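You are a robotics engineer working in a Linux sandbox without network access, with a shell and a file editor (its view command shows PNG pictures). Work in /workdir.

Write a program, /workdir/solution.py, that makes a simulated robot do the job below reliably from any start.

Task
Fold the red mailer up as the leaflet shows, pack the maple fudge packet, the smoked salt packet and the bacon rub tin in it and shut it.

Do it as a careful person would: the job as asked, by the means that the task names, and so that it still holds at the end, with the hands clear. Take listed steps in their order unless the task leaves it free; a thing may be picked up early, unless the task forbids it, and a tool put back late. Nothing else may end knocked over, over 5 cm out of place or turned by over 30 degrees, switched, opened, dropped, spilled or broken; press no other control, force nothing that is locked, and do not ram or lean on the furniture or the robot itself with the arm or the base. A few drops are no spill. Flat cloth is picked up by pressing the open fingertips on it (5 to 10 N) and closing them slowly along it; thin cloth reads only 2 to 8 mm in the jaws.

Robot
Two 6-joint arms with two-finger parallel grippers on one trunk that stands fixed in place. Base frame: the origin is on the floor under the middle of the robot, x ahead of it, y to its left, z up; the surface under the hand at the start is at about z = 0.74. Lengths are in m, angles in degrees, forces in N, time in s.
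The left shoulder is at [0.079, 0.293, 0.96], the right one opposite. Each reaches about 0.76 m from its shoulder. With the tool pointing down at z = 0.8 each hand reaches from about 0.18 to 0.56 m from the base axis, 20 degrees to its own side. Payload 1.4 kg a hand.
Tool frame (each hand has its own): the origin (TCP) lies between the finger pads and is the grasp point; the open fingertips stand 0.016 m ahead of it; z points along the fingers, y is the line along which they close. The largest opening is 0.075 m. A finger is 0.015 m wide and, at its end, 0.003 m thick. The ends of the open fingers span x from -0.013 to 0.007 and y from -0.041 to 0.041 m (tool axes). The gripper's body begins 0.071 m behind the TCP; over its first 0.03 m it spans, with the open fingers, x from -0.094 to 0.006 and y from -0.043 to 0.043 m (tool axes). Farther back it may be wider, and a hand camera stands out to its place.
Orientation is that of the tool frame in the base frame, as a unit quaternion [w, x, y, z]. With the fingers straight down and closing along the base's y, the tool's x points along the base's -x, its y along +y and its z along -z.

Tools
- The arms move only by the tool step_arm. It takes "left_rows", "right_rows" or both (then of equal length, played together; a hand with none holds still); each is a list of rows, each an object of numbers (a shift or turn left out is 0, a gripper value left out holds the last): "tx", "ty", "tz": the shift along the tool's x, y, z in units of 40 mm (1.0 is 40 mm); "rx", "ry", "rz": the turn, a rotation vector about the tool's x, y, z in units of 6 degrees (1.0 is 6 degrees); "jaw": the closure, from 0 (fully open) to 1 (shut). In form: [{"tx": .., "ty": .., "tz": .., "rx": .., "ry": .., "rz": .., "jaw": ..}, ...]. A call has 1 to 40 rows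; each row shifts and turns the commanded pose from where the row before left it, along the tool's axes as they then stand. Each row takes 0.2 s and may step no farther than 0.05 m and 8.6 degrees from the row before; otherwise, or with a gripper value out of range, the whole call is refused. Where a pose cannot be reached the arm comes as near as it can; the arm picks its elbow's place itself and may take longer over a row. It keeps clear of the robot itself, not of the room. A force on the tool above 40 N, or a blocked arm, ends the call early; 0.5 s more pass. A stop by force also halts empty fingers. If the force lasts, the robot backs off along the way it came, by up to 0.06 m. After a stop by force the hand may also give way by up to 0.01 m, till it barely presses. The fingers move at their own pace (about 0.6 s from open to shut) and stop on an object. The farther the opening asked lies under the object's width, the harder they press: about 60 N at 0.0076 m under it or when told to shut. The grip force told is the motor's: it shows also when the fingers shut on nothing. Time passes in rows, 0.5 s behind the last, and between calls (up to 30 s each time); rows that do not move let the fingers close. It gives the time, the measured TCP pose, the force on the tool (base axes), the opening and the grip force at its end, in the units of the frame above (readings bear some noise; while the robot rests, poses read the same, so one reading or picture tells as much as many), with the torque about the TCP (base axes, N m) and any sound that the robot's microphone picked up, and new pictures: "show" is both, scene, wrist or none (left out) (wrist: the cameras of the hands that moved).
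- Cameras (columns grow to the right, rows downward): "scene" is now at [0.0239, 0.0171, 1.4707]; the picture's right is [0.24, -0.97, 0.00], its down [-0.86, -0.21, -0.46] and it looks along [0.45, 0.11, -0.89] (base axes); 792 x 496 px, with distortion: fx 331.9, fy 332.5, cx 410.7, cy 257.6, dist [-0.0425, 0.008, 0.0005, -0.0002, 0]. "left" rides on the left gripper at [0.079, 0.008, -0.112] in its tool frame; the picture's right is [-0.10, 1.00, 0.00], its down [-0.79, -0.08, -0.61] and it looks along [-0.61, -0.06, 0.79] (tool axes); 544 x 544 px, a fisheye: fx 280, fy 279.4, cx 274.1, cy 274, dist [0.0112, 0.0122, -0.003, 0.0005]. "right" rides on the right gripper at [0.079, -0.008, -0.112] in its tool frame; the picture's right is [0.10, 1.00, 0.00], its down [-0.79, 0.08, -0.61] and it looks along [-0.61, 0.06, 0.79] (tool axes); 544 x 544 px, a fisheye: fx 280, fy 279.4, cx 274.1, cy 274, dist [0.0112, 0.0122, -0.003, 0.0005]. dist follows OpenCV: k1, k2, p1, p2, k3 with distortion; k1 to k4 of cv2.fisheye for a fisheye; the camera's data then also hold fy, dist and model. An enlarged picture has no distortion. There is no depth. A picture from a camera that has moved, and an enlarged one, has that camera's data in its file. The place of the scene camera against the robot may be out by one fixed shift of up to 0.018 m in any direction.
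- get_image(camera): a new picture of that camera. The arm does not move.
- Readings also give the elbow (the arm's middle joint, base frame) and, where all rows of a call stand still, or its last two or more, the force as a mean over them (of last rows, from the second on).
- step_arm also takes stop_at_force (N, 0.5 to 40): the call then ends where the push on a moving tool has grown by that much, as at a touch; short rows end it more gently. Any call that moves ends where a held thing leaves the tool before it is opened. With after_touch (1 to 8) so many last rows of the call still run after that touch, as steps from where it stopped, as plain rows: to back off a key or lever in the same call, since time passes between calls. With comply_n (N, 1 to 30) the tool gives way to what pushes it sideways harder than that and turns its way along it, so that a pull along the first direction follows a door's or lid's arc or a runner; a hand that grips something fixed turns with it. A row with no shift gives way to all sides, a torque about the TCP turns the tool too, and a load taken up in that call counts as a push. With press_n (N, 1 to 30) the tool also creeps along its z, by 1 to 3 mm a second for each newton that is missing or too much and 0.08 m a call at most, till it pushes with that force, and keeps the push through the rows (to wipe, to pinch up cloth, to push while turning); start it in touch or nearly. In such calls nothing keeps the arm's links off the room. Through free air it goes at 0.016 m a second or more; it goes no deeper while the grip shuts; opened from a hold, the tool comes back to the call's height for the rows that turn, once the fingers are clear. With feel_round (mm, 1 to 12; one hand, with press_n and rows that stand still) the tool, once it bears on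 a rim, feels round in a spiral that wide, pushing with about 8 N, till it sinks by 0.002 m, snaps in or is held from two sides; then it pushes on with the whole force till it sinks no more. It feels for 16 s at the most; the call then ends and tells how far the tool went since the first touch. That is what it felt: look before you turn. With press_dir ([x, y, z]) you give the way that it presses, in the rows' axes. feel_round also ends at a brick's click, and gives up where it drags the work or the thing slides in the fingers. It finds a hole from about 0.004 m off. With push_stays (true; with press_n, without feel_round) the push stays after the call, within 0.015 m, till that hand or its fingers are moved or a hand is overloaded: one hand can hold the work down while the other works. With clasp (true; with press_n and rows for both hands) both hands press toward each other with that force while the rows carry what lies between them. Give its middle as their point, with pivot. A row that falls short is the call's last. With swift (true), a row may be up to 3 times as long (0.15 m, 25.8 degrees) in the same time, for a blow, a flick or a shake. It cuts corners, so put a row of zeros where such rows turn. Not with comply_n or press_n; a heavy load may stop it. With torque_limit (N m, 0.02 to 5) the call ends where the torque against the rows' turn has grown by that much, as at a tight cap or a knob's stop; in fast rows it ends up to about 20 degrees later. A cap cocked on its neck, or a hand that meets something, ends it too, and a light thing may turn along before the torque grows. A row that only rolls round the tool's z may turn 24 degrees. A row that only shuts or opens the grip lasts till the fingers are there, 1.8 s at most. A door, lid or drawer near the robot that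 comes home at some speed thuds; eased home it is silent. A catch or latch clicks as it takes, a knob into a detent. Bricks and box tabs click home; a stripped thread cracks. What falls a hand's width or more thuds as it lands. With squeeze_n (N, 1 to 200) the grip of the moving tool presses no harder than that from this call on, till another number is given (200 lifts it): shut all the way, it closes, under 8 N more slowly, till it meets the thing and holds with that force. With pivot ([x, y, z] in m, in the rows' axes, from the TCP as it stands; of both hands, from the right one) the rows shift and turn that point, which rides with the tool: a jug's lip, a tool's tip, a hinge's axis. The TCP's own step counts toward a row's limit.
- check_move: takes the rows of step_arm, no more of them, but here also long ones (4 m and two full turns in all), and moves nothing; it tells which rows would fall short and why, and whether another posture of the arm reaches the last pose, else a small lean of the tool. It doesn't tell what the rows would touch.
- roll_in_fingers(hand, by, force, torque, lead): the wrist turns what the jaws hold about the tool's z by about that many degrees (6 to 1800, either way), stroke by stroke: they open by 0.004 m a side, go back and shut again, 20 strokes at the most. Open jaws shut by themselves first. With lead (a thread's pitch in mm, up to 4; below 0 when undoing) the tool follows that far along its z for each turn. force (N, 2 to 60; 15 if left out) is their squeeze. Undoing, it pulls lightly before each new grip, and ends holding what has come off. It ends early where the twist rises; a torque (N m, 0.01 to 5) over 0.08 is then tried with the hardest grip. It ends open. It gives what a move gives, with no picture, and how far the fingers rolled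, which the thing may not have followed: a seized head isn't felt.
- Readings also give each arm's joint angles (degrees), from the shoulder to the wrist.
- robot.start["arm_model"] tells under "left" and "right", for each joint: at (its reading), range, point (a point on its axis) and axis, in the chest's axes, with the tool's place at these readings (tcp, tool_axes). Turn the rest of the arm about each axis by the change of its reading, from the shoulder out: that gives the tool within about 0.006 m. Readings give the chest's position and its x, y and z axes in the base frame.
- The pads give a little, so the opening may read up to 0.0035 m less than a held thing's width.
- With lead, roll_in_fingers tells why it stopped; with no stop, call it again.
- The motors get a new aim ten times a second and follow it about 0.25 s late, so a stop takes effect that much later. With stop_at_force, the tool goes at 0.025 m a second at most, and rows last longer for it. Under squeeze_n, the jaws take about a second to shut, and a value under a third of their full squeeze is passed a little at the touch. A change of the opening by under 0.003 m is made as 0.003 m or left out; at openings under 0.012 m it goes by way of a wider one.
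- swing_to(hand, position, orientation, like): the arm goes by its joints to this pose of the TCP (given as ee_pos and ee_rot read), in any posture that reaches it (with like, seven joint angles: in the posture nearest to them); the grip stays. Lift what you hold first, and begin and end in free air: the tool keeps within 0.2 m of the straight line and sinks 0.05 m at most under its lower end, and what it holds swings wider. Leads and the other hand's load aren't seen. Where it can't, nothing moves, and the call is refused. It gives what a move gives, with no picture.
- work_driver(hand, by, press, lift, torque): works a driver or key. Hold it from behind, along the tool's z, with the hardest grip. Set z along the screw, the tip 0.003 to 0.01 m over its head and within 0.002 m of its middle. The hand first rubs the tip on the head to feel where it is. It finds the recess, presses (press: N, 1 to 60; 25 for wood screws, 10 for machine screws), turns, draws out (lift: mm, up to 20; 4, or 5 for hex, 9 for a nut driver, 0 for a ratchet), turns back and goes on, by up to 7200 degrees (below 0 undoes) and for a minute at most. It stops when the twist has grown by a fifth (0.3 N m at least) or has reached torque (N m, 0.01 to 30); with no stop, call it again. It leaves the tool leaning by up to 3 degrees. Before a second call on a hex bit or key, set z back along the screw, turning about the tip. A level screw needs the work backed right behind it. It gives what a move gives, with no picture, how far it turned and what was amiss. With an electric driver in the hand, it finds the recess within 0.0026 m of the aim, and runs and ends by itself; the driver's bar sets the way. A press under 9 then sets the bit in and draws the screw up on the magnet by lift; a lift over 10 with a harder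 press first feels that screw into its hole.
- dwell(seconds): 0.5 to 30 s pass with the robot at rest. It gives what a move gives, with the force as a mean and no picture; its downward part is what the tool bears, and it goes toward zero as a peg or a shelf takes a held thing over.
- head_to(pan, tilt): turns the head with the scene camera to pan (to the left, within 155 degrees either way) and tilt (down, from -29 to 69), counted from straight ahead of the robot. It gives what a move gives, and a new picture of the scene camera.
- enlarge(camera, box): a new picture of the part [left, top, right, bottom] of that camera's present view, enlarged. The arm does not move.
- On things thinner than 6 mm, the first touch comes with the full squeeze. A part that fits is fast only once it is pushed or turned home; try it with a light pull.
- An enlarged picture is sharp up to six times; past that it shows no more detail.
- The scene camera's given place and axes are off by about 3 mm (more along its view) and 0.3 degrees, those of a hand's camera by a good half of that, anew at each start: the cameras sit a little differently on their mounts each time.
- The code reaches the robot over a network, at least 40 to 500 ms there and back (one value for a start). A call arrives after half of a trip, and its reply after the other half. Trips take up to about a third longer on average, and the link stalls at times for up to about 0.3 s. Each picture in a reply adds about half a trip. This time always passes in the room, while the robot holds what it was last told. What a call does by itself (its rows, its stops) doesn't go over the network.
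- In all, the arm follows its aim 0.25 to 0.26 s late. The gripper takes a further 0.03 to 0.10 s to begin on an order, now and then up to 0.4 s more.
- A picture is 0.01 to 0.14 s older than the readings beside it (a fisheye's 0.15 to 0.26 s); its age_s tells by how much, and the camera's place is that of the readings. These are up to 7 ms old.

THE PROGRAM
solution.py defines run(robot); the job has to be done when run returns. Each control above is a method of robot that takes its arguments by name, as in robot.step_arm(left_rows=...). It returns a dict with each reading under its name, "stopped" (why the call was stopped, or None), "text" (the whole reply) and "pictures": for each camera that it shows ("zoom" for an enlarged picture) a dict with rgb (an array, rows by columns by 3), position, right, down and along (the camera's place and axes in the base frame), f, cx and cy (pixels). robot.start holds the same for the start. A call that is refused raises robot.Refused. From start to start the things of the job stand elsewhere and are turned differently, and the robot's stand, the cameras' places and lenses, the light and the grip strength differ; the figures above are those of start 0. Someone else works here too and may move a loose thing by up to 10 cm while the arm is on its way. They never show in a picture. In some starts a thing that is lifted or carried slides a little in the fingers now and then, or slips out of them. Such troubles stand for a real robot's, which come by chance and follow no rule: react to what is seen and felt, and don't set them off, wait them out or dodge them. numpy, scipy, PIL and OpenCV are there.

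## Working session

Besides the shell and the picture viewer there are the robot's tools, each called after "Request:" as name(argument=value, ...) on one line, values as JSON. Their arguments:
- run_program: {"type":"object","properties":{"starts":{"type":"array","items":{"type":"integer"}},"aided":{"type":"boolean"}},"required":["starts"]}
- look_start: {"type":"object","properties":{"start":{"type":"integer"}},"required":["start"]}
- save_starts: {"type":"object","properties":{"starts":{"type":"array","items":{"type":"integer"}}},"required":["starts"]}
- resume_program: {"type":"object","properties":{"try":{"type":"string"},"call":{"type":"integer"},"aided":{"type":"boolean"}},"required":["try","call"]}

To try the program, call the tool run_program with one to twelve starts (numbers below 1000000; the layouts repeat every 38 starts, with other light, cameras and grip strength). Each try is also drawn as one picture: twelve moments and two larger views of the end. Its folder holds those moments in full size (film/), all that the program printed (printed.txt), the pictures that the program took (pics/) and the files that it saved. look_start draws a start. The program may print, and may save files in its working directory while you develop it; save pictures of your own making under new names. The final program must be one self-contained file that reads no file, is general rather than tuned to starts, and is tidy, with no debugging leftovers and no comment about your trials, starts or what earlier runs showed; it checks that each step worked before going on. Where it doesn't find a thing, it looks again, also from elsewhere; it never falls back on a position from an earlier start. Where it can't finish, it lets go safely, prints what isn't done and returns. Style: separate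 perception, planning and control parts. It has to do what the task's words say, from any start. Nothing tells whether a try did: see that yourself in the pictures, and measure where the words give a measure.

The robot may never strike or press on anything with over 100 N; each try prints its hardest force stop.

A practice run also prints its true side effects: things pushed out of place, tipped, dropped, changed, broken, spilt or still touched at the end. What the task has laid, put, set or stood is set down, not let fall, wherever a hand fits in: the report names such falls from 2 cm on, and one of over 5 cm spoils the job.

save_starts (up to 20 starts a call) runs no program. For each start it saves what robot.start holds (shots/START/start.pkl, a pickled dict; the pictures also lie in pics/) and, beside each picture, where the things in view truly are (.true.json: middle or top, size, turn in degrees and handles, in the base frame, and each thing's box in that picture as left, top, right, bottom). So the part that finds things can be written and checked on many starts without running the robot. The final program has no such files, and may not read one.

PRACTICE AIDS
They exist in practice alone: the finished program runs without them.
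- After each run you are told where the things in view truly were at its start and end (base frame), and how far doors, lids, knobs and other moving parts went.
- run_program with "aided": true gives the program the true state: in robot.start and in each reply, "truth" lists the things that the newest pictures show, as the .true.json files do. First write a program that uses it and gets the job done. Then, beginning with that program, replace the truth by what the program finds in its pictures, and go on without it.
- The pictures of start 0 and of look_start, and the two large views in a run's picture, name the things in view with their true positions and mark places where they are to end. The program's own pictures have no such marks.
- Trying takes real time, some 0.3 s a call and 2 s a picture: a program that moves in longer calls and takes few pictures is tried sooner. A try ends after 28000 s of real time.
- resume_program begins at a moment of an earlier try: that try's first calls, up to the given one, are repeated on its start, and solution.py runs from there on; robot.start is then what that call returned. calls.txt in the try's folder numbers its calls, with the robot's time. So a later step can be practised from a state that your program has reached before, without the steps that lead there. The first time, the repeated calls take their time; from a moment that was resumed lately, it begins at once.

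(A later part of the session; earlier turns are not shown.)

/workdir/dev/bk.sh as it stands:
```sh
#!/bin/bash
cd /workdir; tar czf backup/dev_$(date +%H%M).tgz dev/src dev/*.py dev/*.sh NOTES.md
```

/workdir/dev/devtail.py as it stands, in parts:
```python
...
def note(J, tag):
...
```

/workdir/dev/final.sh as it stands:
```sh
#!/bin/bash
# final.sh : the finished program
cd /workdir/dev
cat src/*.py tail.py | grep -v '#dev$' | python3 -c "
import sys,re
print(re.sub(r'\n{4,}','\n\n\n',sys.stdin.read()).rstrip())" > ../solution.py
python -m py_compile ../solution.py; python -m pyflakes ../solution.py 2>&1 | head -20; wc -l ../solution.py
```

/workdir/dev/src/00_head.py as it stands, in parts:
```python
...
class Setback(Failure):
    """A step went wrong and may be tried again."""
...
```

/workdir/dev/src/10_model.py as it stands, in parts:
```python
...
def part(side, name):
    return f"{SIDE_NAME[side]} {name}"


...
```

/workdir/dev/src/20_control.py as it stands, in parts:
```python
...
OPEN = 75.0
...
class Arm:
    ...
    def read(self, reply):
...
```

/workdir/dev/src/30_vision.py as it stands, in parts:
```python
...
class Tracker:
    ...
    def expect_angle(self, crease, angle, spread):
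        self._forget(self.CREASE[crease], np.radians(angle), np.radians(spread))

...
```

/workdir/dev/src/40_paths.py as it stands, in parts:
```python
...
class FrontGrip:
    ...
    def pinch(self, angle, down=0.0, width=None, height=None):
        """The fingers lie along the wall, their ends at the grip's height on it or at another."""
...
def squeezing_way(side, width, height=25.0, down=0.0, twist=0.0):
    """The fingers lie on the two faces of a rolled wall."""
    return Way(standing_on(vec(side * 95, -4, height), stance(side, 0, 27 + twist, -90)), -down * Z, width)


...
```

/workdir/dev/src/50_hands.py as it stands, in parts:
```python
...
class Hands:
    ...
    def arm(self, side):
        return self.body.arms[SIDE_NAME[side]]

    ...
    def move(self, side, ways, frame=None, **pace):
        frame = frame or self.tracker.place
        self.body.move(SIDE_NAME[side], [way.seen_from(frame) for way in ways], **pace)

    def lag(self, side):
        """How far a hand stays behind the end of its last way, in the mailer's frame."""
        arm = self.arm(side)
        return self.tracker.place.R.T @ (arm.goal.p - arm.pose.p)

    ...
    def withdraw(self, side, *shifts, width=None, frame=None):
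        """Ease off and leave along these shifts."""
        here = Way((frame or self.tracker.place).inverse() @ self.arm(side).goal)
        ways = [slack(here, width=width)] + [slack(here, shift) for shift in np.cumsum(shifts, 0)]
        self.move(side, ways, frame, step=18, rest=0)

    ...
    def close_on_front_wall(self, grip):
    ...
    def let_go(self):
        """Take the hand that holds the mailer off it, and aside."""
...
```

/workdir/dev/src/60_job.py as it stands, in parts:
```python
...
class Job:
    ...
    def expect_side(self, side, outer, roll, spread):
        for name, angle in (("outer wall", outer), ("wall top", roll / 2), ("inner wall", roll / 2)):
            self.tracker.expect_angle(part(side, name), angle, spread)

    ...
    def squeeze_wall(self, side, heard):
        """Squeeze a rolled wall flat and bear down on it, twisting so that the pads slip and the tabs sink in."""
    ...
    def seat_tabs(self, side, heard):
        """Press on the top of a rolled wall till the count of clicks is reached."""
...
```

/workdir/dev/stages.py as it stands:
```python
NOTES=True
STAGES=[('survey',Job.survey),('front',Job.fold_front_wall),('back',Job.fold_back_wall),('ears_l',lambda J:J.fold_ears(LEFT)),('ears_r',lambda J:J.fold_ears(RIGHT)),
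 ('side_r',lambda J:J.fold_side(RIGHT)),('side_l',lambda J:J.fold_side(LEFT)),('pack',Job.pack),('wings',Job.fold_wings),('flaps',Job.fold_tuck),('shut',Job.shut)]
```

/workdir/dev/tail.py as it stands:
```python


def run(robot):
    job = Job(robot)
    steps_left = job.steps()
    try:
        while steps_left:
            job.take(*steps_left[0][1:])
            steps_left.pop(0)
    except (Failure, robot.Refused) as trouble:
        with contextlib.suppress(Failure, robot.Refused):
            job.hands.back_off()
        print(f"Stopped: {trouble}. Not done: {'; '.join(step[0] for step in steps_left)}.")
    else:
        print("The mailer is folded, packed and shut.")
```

Request:
run_program(starts=[803,804,805,806,807,809])

```text
start 803: the program ran to its end; ended at 963 s after 426 calls; force stops 0; side effects: none; picture: runs/081_start803/film.png
truly, at the start (base frame, m): red mailer middle [0.462, -0.094, 0.741], turned -40.0 degrees; maple fudge packet middle [0.545, 0.315, 0.749], turned 95.0 degrees; red mailer inside top [0.464, -0.091, 0.743], turned -40.0 degrees; smoked salt packet middle [0.419, 0.337, 0.749], turned 54.0 degrees; bacon rub tin middle [0.369, -0.47, 0.749], turned 92.0 degrees; red mailer left front ear middle [0.314, -0.082, 0.741], turned to -0.0 degrees (shut 90.0, open 0.0); red mailer left inner wall middle [0.31, 0.035, 0.741], turned to 0.0 degrees (shut 90.0, open 0.0); red mailer front wall middle [0.405, -0.161, 0.741], turned to 0.0 degrees (shut 90.0, open 0.0); red mailer left wall top middle [0.336, 0.013, 0.741], turned to 0.0 degrees (shut 90.0, open 0.0); red mailer left back ear middle [0.427, 0.05, 0.741], turned to 0.0 degrees (shut 90.0, open 0.0); red mailer left outer wall middle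 [0.363, -0.01, 0.741], turned to -0.0 degrees (shut 90.0, open 0.0); red mailer left lid wing middle [0.491, 0.111, 0.741], turned to 0.0 degrees (shut 90.0, open 0.0); red mailer right front ear middle [0.497, -0.237, 0.741], turned to -0.0 degrees (shut 90.0, open 0.0); red mailer back wall middle [0.519, -0.026, 0.741], turned to -0.0 degrees (shut 90.0, open 0.0); red mailer right outer wall middle [0.561, -0.178, 0.741], turned to -0.0 degrees (shut 90.0, open 0.0); red mailer lid middle [0.575, 0.039, 0.741], turned to -0.0 degrees (shut 90.0, open 0.0)
truly, at the end (base frame, m): red mailer middle [0.419, 0.004, 0.741], turned -87.0 degrees; maple fudge packet middle [0.417, 0.06, 0.752], turned -179.0 degrees; red mailer inside top [0.423, 0.004, 0.743], turned -87.0 degrees; smoked salt packet middle [0.418, 0.01, 0.752], turned 2.0 degrees; bacon rub tin middle [0.41, -0.047, 0.752], turned 64.0 degrees; copper coil middle [0.329, 0.569, 0.757], turned -90.0 degrees; coil rest middle [0.329, 0.569, 0.747], turned -90.0 degrees; large drip ring middle [0.329, -0.674, 0.746], turned -90.0 degrees; coil carrier middle [0.514, 0.569, 0.752], turned -78.0 degrees; red mailer right wall top middle [0.423, -0.091, 0.805], turned to 86.9 degrees (shut 90.0, open 0.0); red mailer left wall top middle [0.415, 0.099, 0.805], turned to 90.0 degrees (shut 90.0, open 0.0); red mailer right front ear middle [0.392, -0.093, 0.772], turned to 89.5 degrees (shut 90.0, open 0.0); red mailer left front ear middle [0.383, 0.098, 0.772], turned to 89.5 degrees (shut 90.0, open 0.0); red mailer right outer wall middle [0.424, -0.095, 0.773], turned to 89.6 degrees (shut 90.0, open 0.0); red mailer left outer wall middle [0.415, 0.102, 0.773], turned to 89.6 degrees (shut 90.0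, open 0.0); red mailer right inner wall middle [0.423, -0.087, 0.774], turned to 92.4 degrees (shut 90.0, open 0.0)
truly, parts that move: red mailer left front ear turns from 90 (shut) to 0 (open) degrees: -0 at the start, -14.9 to 159.9 on the way, 89.5 at the end; red mailer left inner wall turns from 90 (shut) to 0 (open) degrees: 0 at the start, -0.1 to 105.5 on the way, 89.4 at the end; red mailer front wall turns from 90 (shut) to 0 (open) degrees: 0 at the start, 0 to 143.5 on the way, 89.4 at the end; red mailer left wall top turns from 90 (shut) to 0 (open) degrees: 0 at the start, -0.5 to 98.4 on the way, 90 at the end; red mailer left back ear turns from 90 (shut) to 0 (open) degrees: 0 at the start, -29 to 159.4 on the way, 89.5 at the end; red mailer left outer wall turns from 90 (shut) to 0 (open) degrees: -0 at the start, -0.1 to 90.4 on the way, 89.6 at the end; red mailer left lid wing turns from 90 (shut) to 0 (open) degrees: 0 at the start, 0 to 170.7 on the way, 98.9 at the end; red mailer right front ear turns from 90 (shut) to 0 (open) degrees: -0 at the start, -14.9 to 161.8 on the way, 89.5 at the end
The mailer is folded, packed and shut.

start 804: the program ran to its end; ended at 983 s after 392 calls; force stops 0; side effects: none; picture: runs/081_start804/film.png
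truly, at the start (base frame, m): red mailer middle [0.499, 0.028, 0.741], turned -142.0 degrees; maple fudge packet middle [0.579, 0.292, 0.749], turned -173.0 degrees; red mailer inside top [0.502, 0.025, 0.743], turned -142.0 degrees; smoked salt packet middle [0.295, 0.283, 0.749], turned -38.0 degrees; bacon rub tin middle [0.48, -0.374, 0.749], turned 175.0 degrees; red mailer right inner wall middle [0.342, -0.094, 0.741], turned to 0.0 degrees (shut 90.0, open 0.0); red mailer right wall top middle [0.369, -0.073, 0.741], turned to 0.0 degrees (shut 90.0, open 0.0); red mailer right outer wall middle [0.397, -0.052, 0.741], turned to -0.0 degrees (shut 90.0, open 0.0); red mailer front wall middle [0.445, 0.097, 0.741], turned to 0.0 degrees (shut 90.0, open 0.0); red mailer right front ear middle [0.351, 0.023, 0.741], turned to -0.0 degrees (shut 90.0, open 0.0); red mailer right back ear middle [0.458, -0.114, 0.741], turned to 0.0 degrees (shut 90.0, open 0.0); red mailer left front ear middle [0.541, 0.17, 0.741], turned to -0.0 degrees (shut 90.0, open 0.0); red mailer right lid wing middle [0.52, -0.178, 0.741], turned to 0.0 degrees (shut 90.0, open 0.0); red mailer back wall middle [0.553, -0.042, 0.741], turned to -0.0 degrees (shut 90.0, open 0.0); red mailer left outer wall middle [0.602, 0.108, 0.741], turned to -0.0 degrees (shut 90.0, open 0.0); red mailer left wall top middle [0.629, 0.129, 0.741], turned to 0.0 degrees (shut 90.0, open 0.0)
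truly, at the end (base frame, m): red mailer middle [0.405, 0.0, 0.741], turned -91.0 degrees; maple fudge packet middle [0.406, 0.055, 0.752], turned 179.0 degrees; red mailer inside top [0.409, -0.001, 0.743], turned -91.0 degrees; smoked salt packet middle [0.404, 0.005, 0.752], turned 0.0 degrees; bacon rub tin middle [0.396, -0.049, 0.752], turned 114.0 degrees; copper coil middle [0.329, 0.519, 0.757], turned -90.0 degrees; coil rest middle [0.329, 0.519, 0.747], turned -90.0 degrees; coil carrier middle [0.514, 0.519, 0.752], turned -78.0 degrees; red mailer right wall top middle [0.403, -0.096, 0.805], turned to 88.1 degrees (shut 90.0, open 0.0); red mailer left wall top middle [0.407, 0.095, 0.804], turned to 93.2 degrees (shut 90.0, open 0.0); red mailer right front ear middle [0.372, -0.095, 0.772], turned to 89.5 degrees (shut 90.0, open 0.0); red mailer left front ear middle [0.375, 0.095, 0.772], turned to 89.6 degrees (shut 90.0, open 0.0); red mailer right outer wall middle [0.403, -0.099, 0.773], turned to 89.6 degrees (shut 90.0, open 0.0); red mailer left outer wall middle [0.407, 0.098, 0.773], turned to 89.6 degrees (shut 90.0, open 0.0); red mailer right inner wall middle [0.403, -0.092, 0.774], turned to 91.2 degrees (shut 90.0, open 0.0); red mailer right lid wing middle [0.405, -0.085, 0.779], turned to 95.7 degrees (shut 90.0, open 0.0)
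truly, parts that move: red mailer right inner wall turns from 90 (shut) to 0 (open) degrees: 0 at the start, -0.1 to 109 on the way, 91.2 at the end; red mailer right wall top turns from 90 (shut) to 0 (open) degrees: 0 at the start, -0.2 to 94.1 on the way, 88.1 at the end; red mailer right outer wall turns from 90 (shut) to 0 (open) degrees: -0 at the start, -0 to 90.5 on the way, 89.6 at the end; red mailer front wall turns from 90 (shut) to 0 (open) degrees: 0 at the start, 0 to 145 on the way, 89.5 at the end; red mailer right front ear turns from 90 (shut) to 0 (open) degrees: -0 at the start, -19.4 to 163.1 on the way, 89.5 at the end; red mailer right back ear turns from 90 (shut) to 0 (open) degrees: 0 at the start, -29 to 163.2 on the way, 89.5 at the end; red mailer left front ear turns from 90 (shut) to 0 (open) degrees: -0 at the start, -19.4 to 165.1 on the way, 89.6 at the end; red mailer right lid wing turns from 90 (shut) to 0 (open) degrees: 0 at the start, -1.5 to 164 on the way, 95.7 at the end
The mailer is folded, packed and shut.

start 805: the program ran to its end; ended at 642 s after 282 calls; force stops 1, the hardest at 40 N; side effects: gift box is still touched; gift box left side is still touched; picture: runs/081_start805/film.png
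truly, at the start (base frame, m): red mailer middle [0.418, 0.057, 0.741], turned -155.0 degrees; maple fudge packet middle [0.381, 0.289, 0.749], turned 1.0 degrees; red mailer inside top [0.42, 0.053, 0.743], turned -155.0 degrees; smoked salt packet middle [0.568, 0.286, 0.749], turned 110.0 degrees; bacon rub tin middle [0.342, -0.228, 0.749], turned -18.0 degrees; red mailer right wall top middle [0.269, -0.012, 0.741], turned to -0.0 degrees (shut 90.0, open 0.0); red mailer right inner wall middle [0.237, -0.026, 0.741], turned to -0.0 degrees (shut 90.0, open 0.0); red mailer right outer wall middle [0.3, 0.003, 0.741], turned to -0.0 degrees (shut 90.0, open 0.0); red mailer front wall middle [0.382, 0.137, 0.741], turned to 0.0 degrees (shut 90.0, open 0.0); red mailer right front ear middle [0.273, 0.086, 0.741], turned to -0.0 degrees (shut 90.0, open 0.0); red mailer right back ear middle [0.345, -0.072, 0.741], turned to 0.0 degrees (shut 90.0, open 0.0); red mailer left front ear middle [0.492, 0.186, 0.741], turned to -0.0 degrees (shut 90.0, open 0.0); red mailer right lid wing middle [0.391, -0.148, 0.741], turned to 0.0 degrees (shut 90.0, open 0.0); red mailer back wall middle [0.455, -0.023, 0.741], turned to -0.0 degrees (shut 90.0, open 0.0); red mailer left outer wall middle [0.537, 0.111, 0.741], turned to -0.0 degrees (shut 90.0, open 0.0); red mailer left wall top middle [0.568, 0.125, 0.741], turned to 0.0 degrees (shut 90.0, open 0.0)
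truly, at the end (base frame, m): red mailer middle [0.195, -0.279, 0.768], turned -90.0 degrees; maple fudge packet middle [0.424, 0.345, 0.749], turned -4.0 degrees; red mailer inside top [0.199, -0.279, 0.765], turned -90.0 degrees; smoked salt packet middle [0.568, 0.286, 0.749], turned 110.0 degrees; bacon rub tin middle [0.429, -0.344, 0.749], turned 72.0 degrees; red mailer right inner wall middle [0.249, -0.389, 0.807], turned to 66.0 degrees (shut 90.0, open 0.0); red mailer right front ear middle [0.2, -0.375, 0.816], turned to 87.2 degrees (shut 90.0, open 0.0); red mailer right wall top middle [0.236, -0.418, 0.798], turned to 41.4 degrees (shut 90.0, open 0.0); red mailer right outer wall middle [0.214, -0.398, 0.782], turned to 50.5 degrees (shut 90.0, open 0.0); red mailer right lid wing middle [0.331, -0.39, 0.78], turned to 11.9 degrees (shut 90.0, open 0.0); red mailer front wall middle [0.184, -0.279, 0.835], turned to 81.7 degrees (shut 90.0, open 0.0); red mailer right back ear middle [0.243, -0.376, 0.758], turned to 85.2 degrees (shut 90.0, open 0.0); red mailer lid middle [0.334, -0.28, 0.776], turned to -3.6 degrees (shut 90.0, open 0.0); red mailer tuck flap middle [0.408, -0.28, 0.812], turned to 0.1 degrees (shut 90.0, open 0.0); red mailer back wall middle [0.256, -0.279, 0.737], turned to 82.4 degrees (shut 90.0, open 0.0); red mailer left front ear middle [0.201, -0.187, 0.817], turned to 95.3 degrees (shut 90.0, open 0.0)
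truly, parts that move: red mailer right wall top turns from 90 (shut) to 0 (open) degrees: -0 at the start, -0.1 to 79 on the way, 41.4 at the end; red mailer right inner wall turns from 90 (shut) to 0 (open) degrees: -0 at the start, -0.1 to 111.9 on the way, 66 at the end; red mailer right outer wall turns from 90 (shut) to 0 (open) degrees: -0 at the start, -0 to 90.1 on the way, 50.5 at the end; red mailer front wall turns from 90 (shut) to 0 (open) degrees: 0 at the start, 0 to 142.6 on the way, 81.7 at the end; red mailer right front ear turns from 90 (shut) to 0 (open) degrees: -0 at the start, -12.9 to 157.9 on the way, 87.2 at the end; red mailer right back ear turns from 90 (shut) to 0 (open) degrees: 0 at the start, -24.7 to 162.3 on the way, 85.2 at the end; red mailer left front ear turns from 90 (shut) to 0 (open) degrees: -0 at the start, -12.9 to 166.2 on the way, 95.3 at the end; red mailer right lid wing turns from 90 (shut) to 0 (open) degrees: 0 at the start, 0 to 33.3 on the way, 11.9 at the end
While trying to fold the right side: stopped in row 3 (right hand): the force on the tool passed its limit at 40 N (the readings are from after the stop); the commanded pose is now the measured one
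While trying to fold the right side: the mailer is not to be seen
While trying to fold the right side: the mailer is not to be seen
While trying to fold the right side: the mailer is not to be seen
While trying to fold the right side: the mailer is not to be seen
While trying to fold the right side: the mailer is not to be seen
While trying to fold the right side: the mailer is not to be seen
Beginning a step again: could not fold the right side
While trying to straighten the lid: the mailer is not to be seen
While trying to straighten the lid: the mailer is not to be seen
While trying to straighten the lid: the mailer is not to be seen
While trying to straighten the lid: the mailer is not to be seen
Stopped: could not straighten the lid. Not done: roll the right side over; roll the left side over; pack the packets and the tin; turn the lid's wings in; bend the tuck flap; shut the lid.

start 806: the program ran to its end; ended at 1089 s after 414 calls; force stops 0; side effects: none; picture: runs/081_start806/film.png
truly, at the start (base frame, m): red mailer middle [0.445, -0.013, 0.741], turned -60.0 degrees; maple fudge packet middle [0.403, 0.376, 0.749], turned 154.0 degrees; red mailer inside top [0.448, -0.011, 0.743], turned -60.0 degrees; smoked salt packet middle [0.505, 0.308, 0.749], turned 41.0 degrees; bacon rub tin middle [0.464, -0.343, 0.749], turned 1.0 degrees; red mailer front wall middle [0.369, -0.057, 0.741], turned to 0.0 degrees (shut 90.0, open 0.0); red mailer right front ear middle [0.43, -0.16, 0.741], turned to -0.0 degrees (shut 90.0, open 0.0); red mailer left front ear middle [0.31, 0.047, 0.741], turned to -0.0 degrees (shut 90.0, open 0.0); red mailer right outer wall middle [0.51, -0.125, 0.741], turned to -0.0 degrees (shut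 90.0, open 0.0); red mailer left inner wall middle [0.345, 0.159, 0.741], turned to 0.0 degrees (shut 90.0, open 0.0); red mailer left wall top middle [0.362, 0.13, 0.741], turned to 0.0 degrees (shut 90.0, open 0.0); red mailer right wall top middle [0.528, -0.155, 0.741], turned to 0.0 degrees (shut 90.0, open 0.0); red mailer left outer wall middle [0.38, 0.1, 0.741], turned to -0.0 degrees (shut 90.0, open 0.0); red mailer right inner wall middle [0.545, -0.185, 0.741], turned to 0.0 degrees (shut 90.0, open 0.0); red mailer back wall middle [0.521, 0.031, 0.741], turned to -0.0 degrees (shut 90.0, open 0.0); red mailer left back ear middle [0.46, 0.134, 0.741], turned to 0.0 degrees (shut 90.0, open 0.0)
truly, at the end (base frame, m): red mailer middle [0.405, 0.007, 0.741], turned -87.0 degrees; maple fudge packet middle [0.406, 0.06, 0.752], turned -179.0 degrees; red mailer inside top [0.409, 0.008, 0.743], turned -87.0 degrees; smoked salt packet middle [0.407, 0.011, 0.752], turned 3.0 degrees; bacon rub tin middle [0.402, -0.044, 0.752], turned 94.0 degrees; copper coil middle [0.379, 0.619, 0.757], turned -90.0 degrees; coil rest middle [0.379, 0.619, 0.747], turned -90.0 degrees; large drip ring middle [0.379, -0.624, 0.746], turned -90.0 degrees; red mailer left wall top middle [0.4, 0.102, 0.804], turned to 93.4 degrees (shut 90.0, open 0.0); red mailer left front ear middle [0.369, 0.101, 0.772], turned to 89.7 degrees (shut 90.0, open 0.0); red mailer left outer wall middle [0.4, 0.106, 0.773], turned to 89.6 degrees (shut 90.0, open 0.0); red mailer right wall top middle [0.41, -0.088, 0.805], turned to 88.0 degrees (shut 90.0, open 0.0); red mailer left inner wall middle [0.401, 0.099, 0.773], turned to 86.0 degrees (shut 90.0, open 0.0); red mailer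 right front ear middle [0.378, -0.089, 0.772], turned to 89.5 degrees (shut 90.0, open 0.0); red mailer left lid wing middle [0.402, 0.09, 0.779], turned to 100.7 degrees (shut 90.0, open 0.0); red mailer right outer wall middle [0.41, -0.091, 0.773], turned to 89.6 degrees (shut 90.0, open 0.0)
truly, parts that move: red mailer front wall turns from 90 (shut) to 0 (open) degrees: 0 at the start, 0 to 144.9 on the way, 89.5 at the end; red mailer right front ear turns from 90 (shut) to 0 (open) degrees: -0 at the start, -19.3 to 164.6 on the way, 89.5 at the end; red mailer left front ear turns from 90 (shut) to 0 (open) degrees: -0 at the start, -19.3 to 160.9 on the way, 89.7 at the end; red mailer right outer wall turns from 90 (shut) to 0 (open) degrees: -0 at the start, -0 to 90.2 on the way, 89.6 at the end; red mailer left inner wall turns from 90 (shut) to 0 (open) degrees: 0 at the start, -0.1 to 105.4 on the way, 86 at the end; red mailer left wall top turns from 90 (shut) to 0 (open) degrees: 0 at the start, -0.5 to 98.2 on the way, 93.4 at the end; red mailer right wall top turns from 90 (shut) to 0 (open) degrees: 0 at the start, 0 to 91.2 on the way, 88 at the end; red mailer left outer wall turns from 90 (shut) to 0 (open) degrees: -0 at the start, -0.1 to 90.5 on the way, 89.6 at the end
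The mailer is folded, packed and shut.

start 807: the program ran to its end; ended at 1079 s after 434 calls; force stops 0; side effects: none; picture: runs/081_start807/film.png
truly, at the start (base frame, m): red mailer middle [0.462, 0.016, 0.741], turned -105.0 degrees; maple fudge packet middle [0.426, 0.316, 0.749], turned -6.0 degrees; red mailer inside top [0.466, 0.015, 0.743], turned -105.0 degrees; smoked salt packet middle [0.605, 0.333, 0.749], turned -91.0 degrees; bacon rub tin middle [0.471, -0.324, 0.749], turned 26.0 degrees; copper coil middle [0.379, 0.669, 0.757], turned -90.0 degrees; coil rest middle [0.379, 0.669, 0.747], turned -90.0 degrees; red mailer right front ear middle [0.348, -0.078, 0.741], turned to -0.0 degrees (shut 90.0, open 0.0); red mailer front wall middle [0.377, 0.038, 0.741], turned to 0.0 degrees (shut 90.0, open 0.0); red mailer right outer wall middle [0.429, -0.11, 0.741], turned to -0.0 degrees (shut 90.0, open 0.0); red mailer right wall top middle [0.42, -0.144, 0.741], turned to 0.0 degrees (shut 90.0, open 0.0); red mailer right inner wall middle [0.412, -0.177, 0.741], turned to 0.0 degrees (shut 90.0, open 0.0); coil carrier middle [0.564, 0.669, 0.752], turned -78.0 degrees; red mailer right back ear middle [0.516, -0.122, 0.741], turned to 0.0 degrees (shut 90.0, open 0.0); red mailer left front ear middle [0.408, 0.154, 0.741], turned to -0.0 degrees (shut 90.0, open 0.0); red mailer back wall middle [0.547, -0.006, 0.741], turned to -0.0 degrees (shut 90.0, open 0.0)
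truly, at the end (base frame, m): red mailer middle [0.395, -0.003, 0.741], turned -91.0 degrees; maple fudge packet middle [0.395, 0.054, 0.752], turned -7.0 degrees; red mailer inside top [0.399, -0.003, 0.743], turned -91.0 degrees; smoked salt packet middle [0.395, 0.002, 0.752], turned 179.0 degrees; bacon rub tin middle [0.382, -0.054, 0.752], turned 55.0 degrees; large drip ring middle [0.379, -0.574, 0.746], turned -90.0 degrees; copper coil middle [0.379, 0.669, 0.757], turned -90.0 degrees; red mailer left wall top middle [0.397, 0.092, 0.804], turned to 93.4 degrees (shut 90.0, open 0.0); red mailer right wall top middle [0.393, -0.098, 0.805], turned to 88.1 degrees (shut 90.0, open 0.0); coil rest middle [0.379, 0.669, 0.747], turned -90.0 degrees; red mailer left front ear middle [0.365, 0.092, 0.772], turned to 89.7 degrees (shut 90.0, open 0.0); red mailer right front ear middle [0.361, -0.098, 0.772], turned to 89.5 degrees (shut 90.0, open 0.0); red mailer left outer wall middle [0.397, 0.095, 0.773], turned to 89.6 degrees (shut 90.0, open 0.0); red mailer right outer wall middle [0.393, -0.102, 0.773], turned to 89.6 degrees (shut 90.0, open 0.0); red mailer left inner wall middle [0.397, 0.088, 0.773], turned to 85.9 degrees (shut 90.0, open 0.0); red mailer right inner wall middle [0.393, -0.095, 0.774], turned to 91.3 degrees (shut 90.0, open 0.0)
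truly, parts that move: red mailer right front ear turns from 90 (shut) to 0 (open) degrees: -0 at the start, -14.8 to 160.7 on the way, 89.5 at the end; red mailer front wall turns from 90 (shut) to 0 (open) degrees: 0 at the start, 0 to 143.4 on the way, 89.5 at the end; red mailer right outer wall turns from 90 (shut) to 0 (open) degrees: -0 at the start, -0 to 89.8 on the way, 89.6 at the end; red mailer right wall top turns from 90 (shut) to 0 (open) degrees: 0 at the start, -0.1 to 93.6 on the way, 88.1 at the end; red mailer right inner wall turns from 90 (shut) to 0 (open) degrees: 0 at the start, -0.1 to 104.4 on the way, 91.3 at the end; red mailer right back ear turns from 90 (shut) to 0 (open) degrees: 0 at the start, -32.1 to 161.7 on the way, 89.5 at the end; red mailer left front ear turns from 90 (shut) to 0 (open) degrees: -0 at the start, -14.8 to 164.9 on the way, 89.7 at the end; red mailer back wall turns from 90 (shut) to 0 (open) degrees: -0 at the start, -0.4 to 149.3 on the way, 90.9 at the end
The mailer is folded, packed and shut.

start 809: the program ran to its end; ended at 1264 s after 510 calls; force stops 0; side effects: none; picture: runs/081_start809/film.png
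truly, at the start (base frame, m): red mailer middle [0.364, 0.037, 0.741], turned -152.0 degrees; maple fudge packet middle [0.644, 0.078, 0.749], turned 46.0 degrees; red mailer inside top [0.366, 0.034, 0.743], turned -152.0 degrees; smoked salt packet middle [0.545, 0.285, 0.749], turned 71.0 degrees; bacon rub tin middle [0.229, -0.168, 0.749], turned 146.0 degrees; red mailer right back ear middle [0.299, -0.095, 0.741], turned to 0.0 degrees (shut 90.0, open 0.0); red mailer back wall middle [0.405, -0.04, 0.741], turned to -0.0 degrees (shut 90.0, open 0.0); red mailer right lid wing middle [0.348, -0.169, 0.741], turned to 0.0 degrees (shut 90.0, open 0.0); red mailer right outer wall middle [0.249, -0.023, 0.741], turned to -0.0 degrees (shut 90.0, open 0.0); red mailer left front ear middle [0.429, 0.17, 0.741], turned to -0.0 degrees (shut 90.0, open 0.0); red mailer right wall top middle [0.218, -0.04, 0.741], turned to 0.0 degrees (shut 90.0, open 0.0); red mailer lid middle [0.446, -0.117, 0.741], turned to -0.0 degrees (shut 90.0, open 0.0); red mailer right inner wall middle [0.188, -0.056, 0.741], turned to 0.0 degrees (shut 90.0, open 0.0); red mailer front wall middle [0.323, 0.115, 0.741], turned to 0.0 degrees (shut 90.0, open 0.0); red mailer right front ear middle [0.217, 0.058, 0.741], turned to -0.0 degrees (shut 90.0, open 0.0); red mailer tuck flap middle [0.484, -0.19, 0.741], turned to -0.0 degrees (shut 90.0, open 0.0)
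truly, at the end (base frame, m): red mailer middle [0.413, -0.005, 0.741], turned -90.0 degrees; maple fudge packet middle [0.417, 0.05, 0.752], turned -2.0 degrees; red mailer inside top [0.417, -0.005, 0.743], turned -90.0 degrees; smoked salt packet middle [0.413, 0.003, 0.752], turned -179.0 degrees; bacon rub tin middle [0.405, -0.055, 0.752], turned -160.0 degrees; pan support middle [0.055, -0.523, 0.767], turned -135.0 degrees; red mailer right wall top middle [0.414, -0.1, 0.805], turned to 86.4 degrees (shut 90.0, open 0.0); red mailer right front ear middle [0.382, -0.1, 0.772], turned to 89.5 degrees (shut 90.0, open 0.0); red mailer right outer wall middle [0.414, -0.104, 0.773], turned to 89.6 degrees (shut 90.0, open 0.0); red mailer left wall top middle [0.413, 0.09, 0.805], turned to 88.6 degrees (shut 90.0, open 0.0); red mailer right inner wall middle [0.414, -0.096, 0.774], turned to 93.0 degrees (shut 90.0, open 0.0); red mailer right lid wing middle [0.415, -0.092, 0.779], turned to 90.0 degrees (shut 90.0, open 0.0); red mailer left outer wall middle [0.413, 0.094, 0.773], turned to 89.6 degrees (shut 90.0, open 0.0); red mailer left inner wall middle [0.413, 0.086, 0.774], turned to 90.8 degrees (shut 90.0, open 0.0); red mailer left lid wing middle [0.414, 0.079, 0.779], turned to 97.0 degrees (shut 90.0, open 0.0); red mailer front wall middle [0.356, -0.005, 0.773], turned to 89.4 degrees (shut 90.0, open 0.0)
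truly, parts that move: red mailer right back ear turns from 90 (shut) to 0 (open) degrees: 0 at the start, -29.7 to 160 on the way, 89.5 at the end; red mailer back wall turns from 90 (shut) to 0 (open) degrees: -0 at the start, -0.4 to 148.7 on the way, 90.9 at the end; red mailer right lid wing turns from 90 (shut) to 0 (open) degrees: 0 at the start, 0 to 156.1 on the way, 90 at the end; red mailer right outer wall turns from 90 (shut) to 0 (open) degrees: -0 at the start, -0 to 90.1 on the way, 89.6 at the end; red mailer left front ear turns from 90 (shut) to 0 (open) degrees: -0 at the start, -16.7 to 160.2 on the way, 89.5 at the end; red mailer right wall top turns from 90 (shut) to 0 (open) degrees: 0 at the start, 0 to 89.7 on the way, 86.4 at the end; red mailer lid turns from 90 (shut) to 0 (open) degrees: -0 at the start, -14.7 to 91.5 on the way, 91.5 at the end; red mailer right inner wall turns from 90 (shut) to 0 (open) degrees: 0 at the start, 0 to 109.5 on the way, 93 at the end
While trying to fold the right side: stopped in row 10 (right hand): the arm was blocked; the commanded pose is now the measured one
While trying to pack the smoked salt packet: the smoked salt packet is not in the fingers
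The mailer is folded, packed and shut.
```

```bash
cd /workdir/runs; sed -n '225,284p' 081_start805/calls.txt | cut -c1-160; ls 081_start805/pics | tail -40 | tr '\n' ' '; echo; ls 081_start805/film; for s in 803 804 806 807 809; do ls 081_start$s/pics/*_left.png | tail -1; done
```

```text
225 546.8 s step_arm
226 549.4 s step_arm
227 551.7 s step_arm
228 555.3 s dwell
229 557.4 s step_arm
230 559.3 s step_arm
231 564.7 s step_arm
232 564.9 s enlarge
233 566.6 s enlarge
234 568.9 s step_arm
235 571.6 s step_arm
236 571.8 s get_image
237 573.8 s step_arm
238 576.7 s step_arm
239 579.5 s step_arm
240 584.9 s step_arm
241 588.5 s step_arm
242 591.6 s step_arm
243 593.7 s step_arm
244 596.0 s step_arm
245 597.9 s step_arm
246 601.3 s step_arm
247 603.4 s step_arm
248 607.3 s step_arm
249 608.5 s step_arm
250 609.4 s swing_to
251 611.9 s step_arm
252 616.5 s step_arm
253 616.7 s enlarge
254 617.1 s get_image
255 618.0 s get_image
256 619.2 s enlarge
257 619.7 s get_image
258 620.6 s get_image
259 621.9 s enlarge
260 622.4 s get_image
261 623.3 s get_image
262 624.5 s enlarge
263 625.0 s get_image
264 625.8 s get_image
265 627.0 s enlarge
266 627.6 s get_image
267 628.5 s get_image
268 629.7 s enlarge
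269 630.2 s get_image
270 631.1 s get_image
271 632.2 s enlarge
272 632.8 s get_image
273 633.7 s get_image
274 634.8 s enlarge
275 635.4 s get_image
276 636.2 s get_image
277 637.4 s enlarge
278 638.0 s get_image
279 638.8 s get_image
280 640.0 s enlarge
281 640.5 s get_image
282 641.4 s get_image
304_scene.json 304_scene.png 305_scene.json 305_scene.png 306_zoom.json 306_zoom.png 307_scene.json 307_scene.png 308_scene.json 308_scene.png 309_zoom.json 309_zoom.png 310_scene.json 310_scene.png 311_scene.json 311_scene.png 312_zoom.json 312_zoom.png 313_scene.json 313_scene.png 314_scene.json 314_scene.png 315_zoom.json 315_zoom.png 316_scene.json 316_scene.png 317_scene.json 317_scene.png 318_zoom.json 318_zoom.png 319_scene.json 319_scene.png 320_scene.json 320_scene.png 321_zoom.json 321_zoom.png 322_scene.json 322_scene.png 323_scene.json 323_scene.png 
00_0s.png
01_36s.png
02_88s.png
03_160s.png
04_256s.png
05_412s.png
06_601s.png
07_621s.png
08_626s.png
09_633s.png
10_638s.png
11_642s.png
081_start803/pics/473_left.png
081_start804/pics/439_left.png
081_start806/pics/464_left.png
081_start807/pics/483_left.png
081_start809/pics/558_left.png
```

View /workdir/runs/081_start805/film.png

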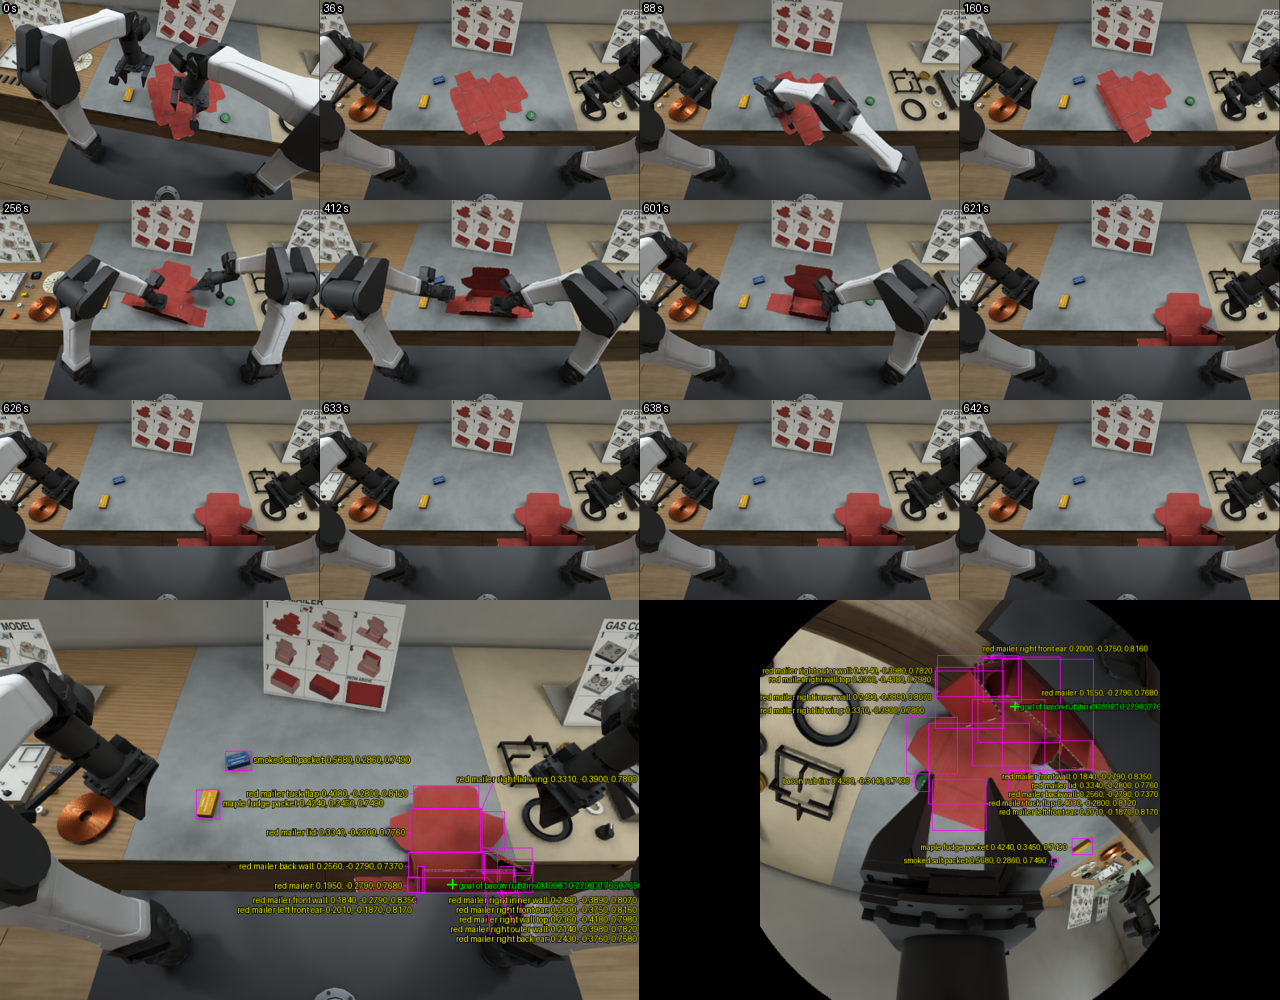

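```bash
cd /workdir/runs && cat > ../dev/ends.py <<'EOF'
import sys,glob,cv2,numpy as np
ims=[]
for d in sorted(glob.glob(f'/workdir/runs/{sys.argv[1]}_start*')):
    f=sorted(glob.glob(d+'/pics/*_left.png'))[-1]; im=cv2.imread(f)[130:400,70:480].copy()
    cv2.putText(im,d[-3:],(5,22),0,.8,(0,255,255),2); ims.append(im)
while len(ims)%3: ims.append(ims[0]*0)
cv2.imwrite('/workdir/dev/ends.png',np.vstack([np.hstack(ims[i:i+3]) for i in range(0,len(ims),3)]))
EOF
python ../dev/ends.py 081; for d in 077_* 081_*; do echo $d $(stat -c %y $(ls -tr $d/pics/*.png | head -1) | cut -c12-19) $(stat -c %y $(ls -t $d/pics/*.png | head -1) | cut -c12-19); done; grep -n -B12 -A3 swing_to 081_start809/calls.txt | cut -c1-60 | tr '\n' ';'
```

```text
077_start760 00:00:00 00:00:00
077_start761 00:00:00 00:00:00
077_start762 00:00:00 00:00:00
077_start764 00:00:00 00:00:00
077_start767 00:00:00 00:00:00
077_start769 00:00:00 00:00:00
077_start771 00:00:00 00:00:00
077_start777 00:00:00 00:00:00
077_start780 00:00:00 00:00:00
077_start783 00:00:00 00:00:00
077_start793 00:00:00 00:00:00
077_start794 00:00:00 00:00:00
081_start803 00:00:00 00:00:00
081_start804 00:00:00 00:00:00
081_start805 00:00:00 00:00:00
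081_start806 00:00:00 00:00:00
081_start807 00:00:00 00:00:00
081_start809 00:00:00 00:00:00
262-262 644.6 s step_arm;263-263 646.7 s step_arm;264-264 649.1 s step_arm;265-265 652.8 s dwell;266-266 655.1 s step_arm;267-267 657.1 s step_arm;268-268 662.8 s step_arm;269-269 663.0 s enlarge;270-270 664.9 s enlarge;271-271 667.2 s step_arm;272-272 670.0 s step_arm;273-273 672.2 s step_arm;274:274 673.1 s swing_to;275-275 675.1 s step_arm;276-276 677.8 s step_arm;277-277 680.1 s step_arm;--;347-347 840.5 s step_arm;348-348 842.0 s step_arm;349-349 845.4 s step_arm;350-350 845.6 s enlarge;351-351 846.3 s get_image;352-352 846.8 s enlarge;353-353 853.3 s step_arm;354-354 853.5 s get_image;355-355 856.4 s step_arm;356-356 860.5 s step_arm;357-357 862.3 s step_arm;358-358 868.1 s step_arm;359:359 869.1 s swing_to;360-360 870.5 s step_arm;361-361 872.6 s step_arm;362-362 874.4 s step_arm;
```

View /workdir/dev/ends.png

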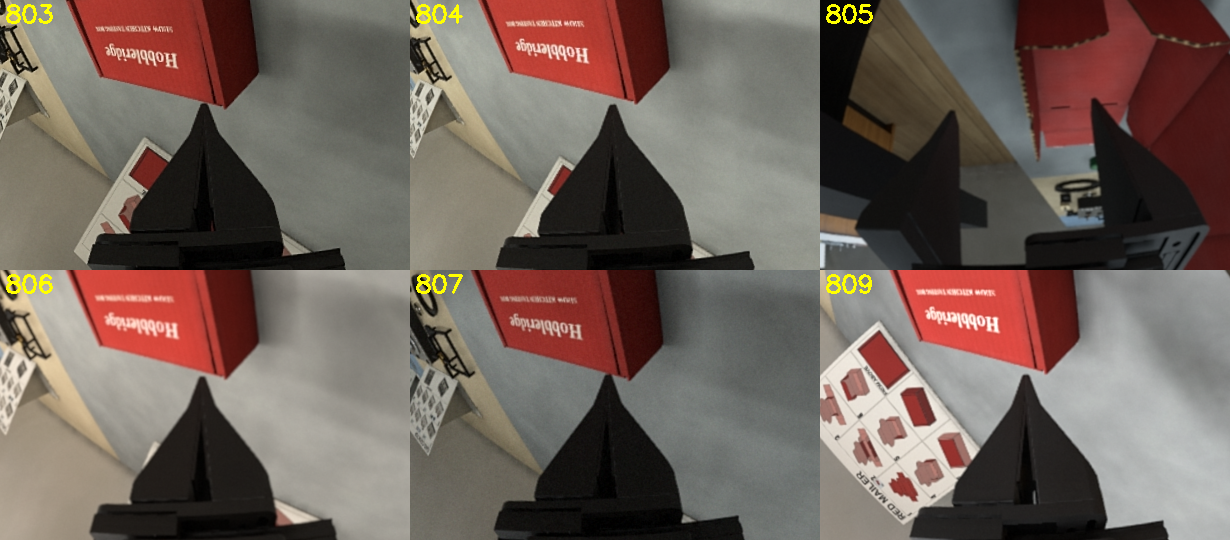

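```bash
cd /workdir/runs && for r in 070 071 072 073 074 075 076; do echo -n "$r: "; grep -h -o "^\[[0-9]* [0-9]*s\]   end real [0-9]*" ${r}_*/log.txt 2>/dev/null | sed 's/\[[0-9]* //; s/\]   end real /:/' | tr '\n' ' '; echo; done; cd ../dev; sed -n '/def squeeze_wall/,/def seat_tabs/p' src/60_job.py; sed -n '/def measure/,/def look/p' src/35_sight.py | head -90
```

```text
070: 153s:88 
071: 125s:46 
072: 137s:55 
073: 136s:57 
074: 135s:55 
075: 136s:55 
076: 240s:466 269s:488 209s:397 240s:466 217s:418 285s:529 
    def squeeze_wall(self, side, heard):
        """Squeeze a rolled wall flat and bear down on it, twisting so that the pads slip and the tabs sink in."""
        hands = self.hands
        hands.move(side, [squeezing_way(side, 0)], rest=5, squeeze_n=10)
        hands.let_go()
        self.note(f"held {hands.arm(side).width:.1f}")  #dev
        hands.move(side, [squeezing_way(side, 0)], rest=6, squeeze_n=32)
        self.note(f"pinched {hands.arm(side).width:.1f}")  #dev
        if not 6.5 < hands.arm(side).width < 12:
            raise Setback("the wall is not rolled round the ears")
        height = 18
        for _ in range(5):
            hands.move(side, [squeezing_way(side, 0, height, 24, twist) for twist in (-8, 10)], rest=1, squeeze_n=9)
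            height -= hands.lag(side)[2]
            self.note(f"stroked {hands.arm(side).width:.1f} z{height:.0f} {hands.arm(side).sensed_force}")  #dev
            if self.body.clicks >= heard or height < 2:
                break
        self.leave_wall(side, max(height, 0) + 5, self.body.clicks >= heard)

    def leave_wall(self, side, height, caught):
        """Let go of a rolled wall. One whose tabs have not caught may cling to the hand, so the mailer is held."""
        hands, grip = self.hands, self.HOLDING_GRIPS[-side]
        self.expect_side(side, 90, 180, 6)
        for wall in ("front", "back"):
            self.tracker.expect_angle(part(side, f"{wall} ear"), 90, 2)
        hands.move(side, [squeezing_way(side, 0, height)], rest=1)
        if not caught:
            hands.close_on_front_wall(grip)
            hands.pinch(grip, 8)
            self.note("front wall held")  #dev
        hands.move(side, [squeezing_way(side, 44, height)], rest=1, squeeze_n=200)
        hands.withdraw(side, 85 * Z - 35 * Y)
        self.expect_side(side, 90, 180, 6)

    def seat_tabs(self, side, heard):
    def measure(self, *creases):
        """Find the mailer's place anew, and the angles of these creases however far they are off."""
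        self.tracker.loosen(4, 2)
        if not (self.tracker.measure(self.mailer_picture(), creases) or self.find_mailer(creases)
                or self.find_mailer(creases, anywhere=True)):
            raise Setback("the mailer is not to be seen")

    def map_table(self):
        tracker, picture = self.tracker, self.overview
        tracker.place_camera(picture)
        self.table = Table(picture, tracker.spheres(), mailer_mask(BENCH, picture.pose.p, tracker.panel_places()))

    def find_item(self, item, picture):
        """Search the table for an item, as far as a picture shows it."""
        spheres, region = self.tracker.spheres(), cv2.dilate(self.table.top, disc(3)) & ~self.table.things
        for near, grey in item_sightings(picture, spheres, item, region > 0):
            closer = self.close_up(near + 70 * np.array([X, -X, Y, -Y]), 0) if picture.camera == "scene" else picture
            place, score = fit_item(closer, spheres, item, near, grey)
            if score > 0.95:
                self.items[item] = place
                return True
        self.items.pop(item, None)
        return False

    def check_item(self, item, picture, radius=24):
        """Refine an item's place with a picture, if that shows it where it was."""
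        place, score = fit_item(picture, self.tracker.spheres(), item, self.items[item].p, None, radius)
        if score > 0.65:
            self.items[item] = place
        return score > 0.65
```

```bash
cd /workdir/dev && cat > ed7.py <<'EOF'
s=open('src/60_job.py').read()
a=s.index('    def squeeze_wall('); b=s.index('    def seat_tabs(')
s=s[:a]+'''    def squeeze_wall(self, side, heard):
        """Squeeze a rolled wall flat and bear down on it, twisting so that the pads slip and the tabs sink in."""
        hands, height = self.hands, 18
        try:
            hands.move(side, [squeezing_way(side, 0)], rest=5, squeeze_n=10)
            hands.let_go()
            self.note(f"held {hands.arm(side).width:.1f}")  #dev
            hands.move(side, [squeezing_way(side, 0)], rest=6, squeeze_n=32)
            self.note(f"pinched {hands.arm(side).width:.1f}")  #dev
            if not 6.5 < hands.arm(side).width < 12:
                raise Setback("the wall is not rolled round the ears")
            for _ in range(5):
                stroke = [squeezing_way(side, 0, height, 24, twist) for twist in (-8, 10)]
                hands.move(side, stroke, rest=1, squeeze_n=9)
                height -= hands.lag(side)[2]
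                self.note(f"stroked {hands.arm(side).width:.1f} z{height:.0f} {hands.arm(side).sensed_force}")  #dev
                if self.body.clicks >= heard or height < 2:
                    break
        finally:
            self.leave_wall(side, max(height, 0) + 5, self.body.clicks >= heard)

    def leave_wall(self, side, height, caught):
        """Let go of a rolled wall.

        One whose tabs have not caught springs open and clings to the fingers, so the mailer is held first.
        """
        hands, grip = self.hands, self.HOLDING_GRIPS[-side]
        self.expect_side(side, 90, 180, 6)
        for wall in ("front", "back"):
            self.tracker.expect_angle(part(side, f"{wall} ear"), 90, 2)
        try:
            hands.move(side, [squeezing_way(side, 0, height)], rest=1)
            if not caught:
                hands.close_on_front_wall(grip)
                hands.pinch(grip, 8)
                self.note("front wall held")  #dev
        finally:
            hands.move(side, [squeezing_way(side, 44 if caught else OPEN, height)], rest=1, squeeze_n=200)
        hands.withdraw(side, 85 * Z - 35 * Y)
        self.expect_side(side, 90, 180, 6)

'''+s[b:]
open('src/60_job.py','w').write(s)
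EOF
python ed7.py; timeout 100 python mock.py 3 2>&1 | grep -v journey | tail -4; sed -n '/def find_mailer/,/def measure/p' src/35_sight.py; sed -n '/    def measure/,/^    def [a-z_]*(self/p' src/30_vision.py | head -60
```

```text
[311 956s] side view 88 90 90 
[311 956s] shut the lid
[318 990s] side view 88 90 90 
end 319 calls 993s cpu 13
    def find_mailer(self, creases=(), anywhere=False):
        """Search for the mailer, around its last place or on the whole table. Some creases may have moved."""
        picture, tracker = self.picture("scene"), self.tracker
        before = tracker.snapshot()
        place, span, radius = (Pose.flat(400, 0, 0), 180, 450) if anywhere else (tracker.place, 48, 140)
        for swings in (np.arange(-span, span + 1, 6), np.arange(-6, 7, 2), np.arange(-2, 3)):
            place = match_mailer(picture, tracker, place, swings, radius)
        tracker.expect_place(place, 10, 3)
        if tracker.fit(picture, tracker.steady(creases)):
            tracker.loosen(6, 2)
            if tracker.measure(self.mailer_picture(), creases):
                return True
        tracker.restore(before)
        tracker.place_camera(picture)
        return False

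    def look(self, hand, *creases):
        """Refine the estimate with a hand's camera, and search anew if that fails. Tell if the mailer is seen."""
        self.tracker.loosen()
        picture = self.picture(hand)
        if self.tracker.measure(picture, creases):
            return True
        return self.find_mailer(creases) and self.tracker.measure(picture, creases)

    def measure(self, *creases):
    def measure(self, picture, creases):
        """Fit the mailer's place, and the angles of these creases however far they are off."""
        before, fits = self.snapshot(), []
        may_rock = "back wall" in creases and 3 < self.angles["back wall"] < 60
        for tipped in (False, True) if may_rock else (self.tipped,):
            self.restore(before)
            self.tipped = tipped
            if self.fit(picture, self.steady(creases)):
                for crease in creases:
                    self.scan(picture, crease)
                if creases:
                    self.fit(picture)
                edges = Edges(picture, self.panel_places(), self.spheres())
                fits.append((edges.evidence(picture).sum(), self.snapshot()))
        self.restore(max(fits, key=lambda fit: fit[0])[1] if fits else before)
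        self.place_camera(picture)
        self.fits = [round(fit[0]) for fit in fits]  #dev
        return bool(fits)
```

```bash
cd /workdir/dev && ./bk.sh; ./final.sh 2>&1 | tail -1; awk 'length>120' ../solution.py; cp ../solution.py final_082.py
```

```text
2555 ../solution.py
```

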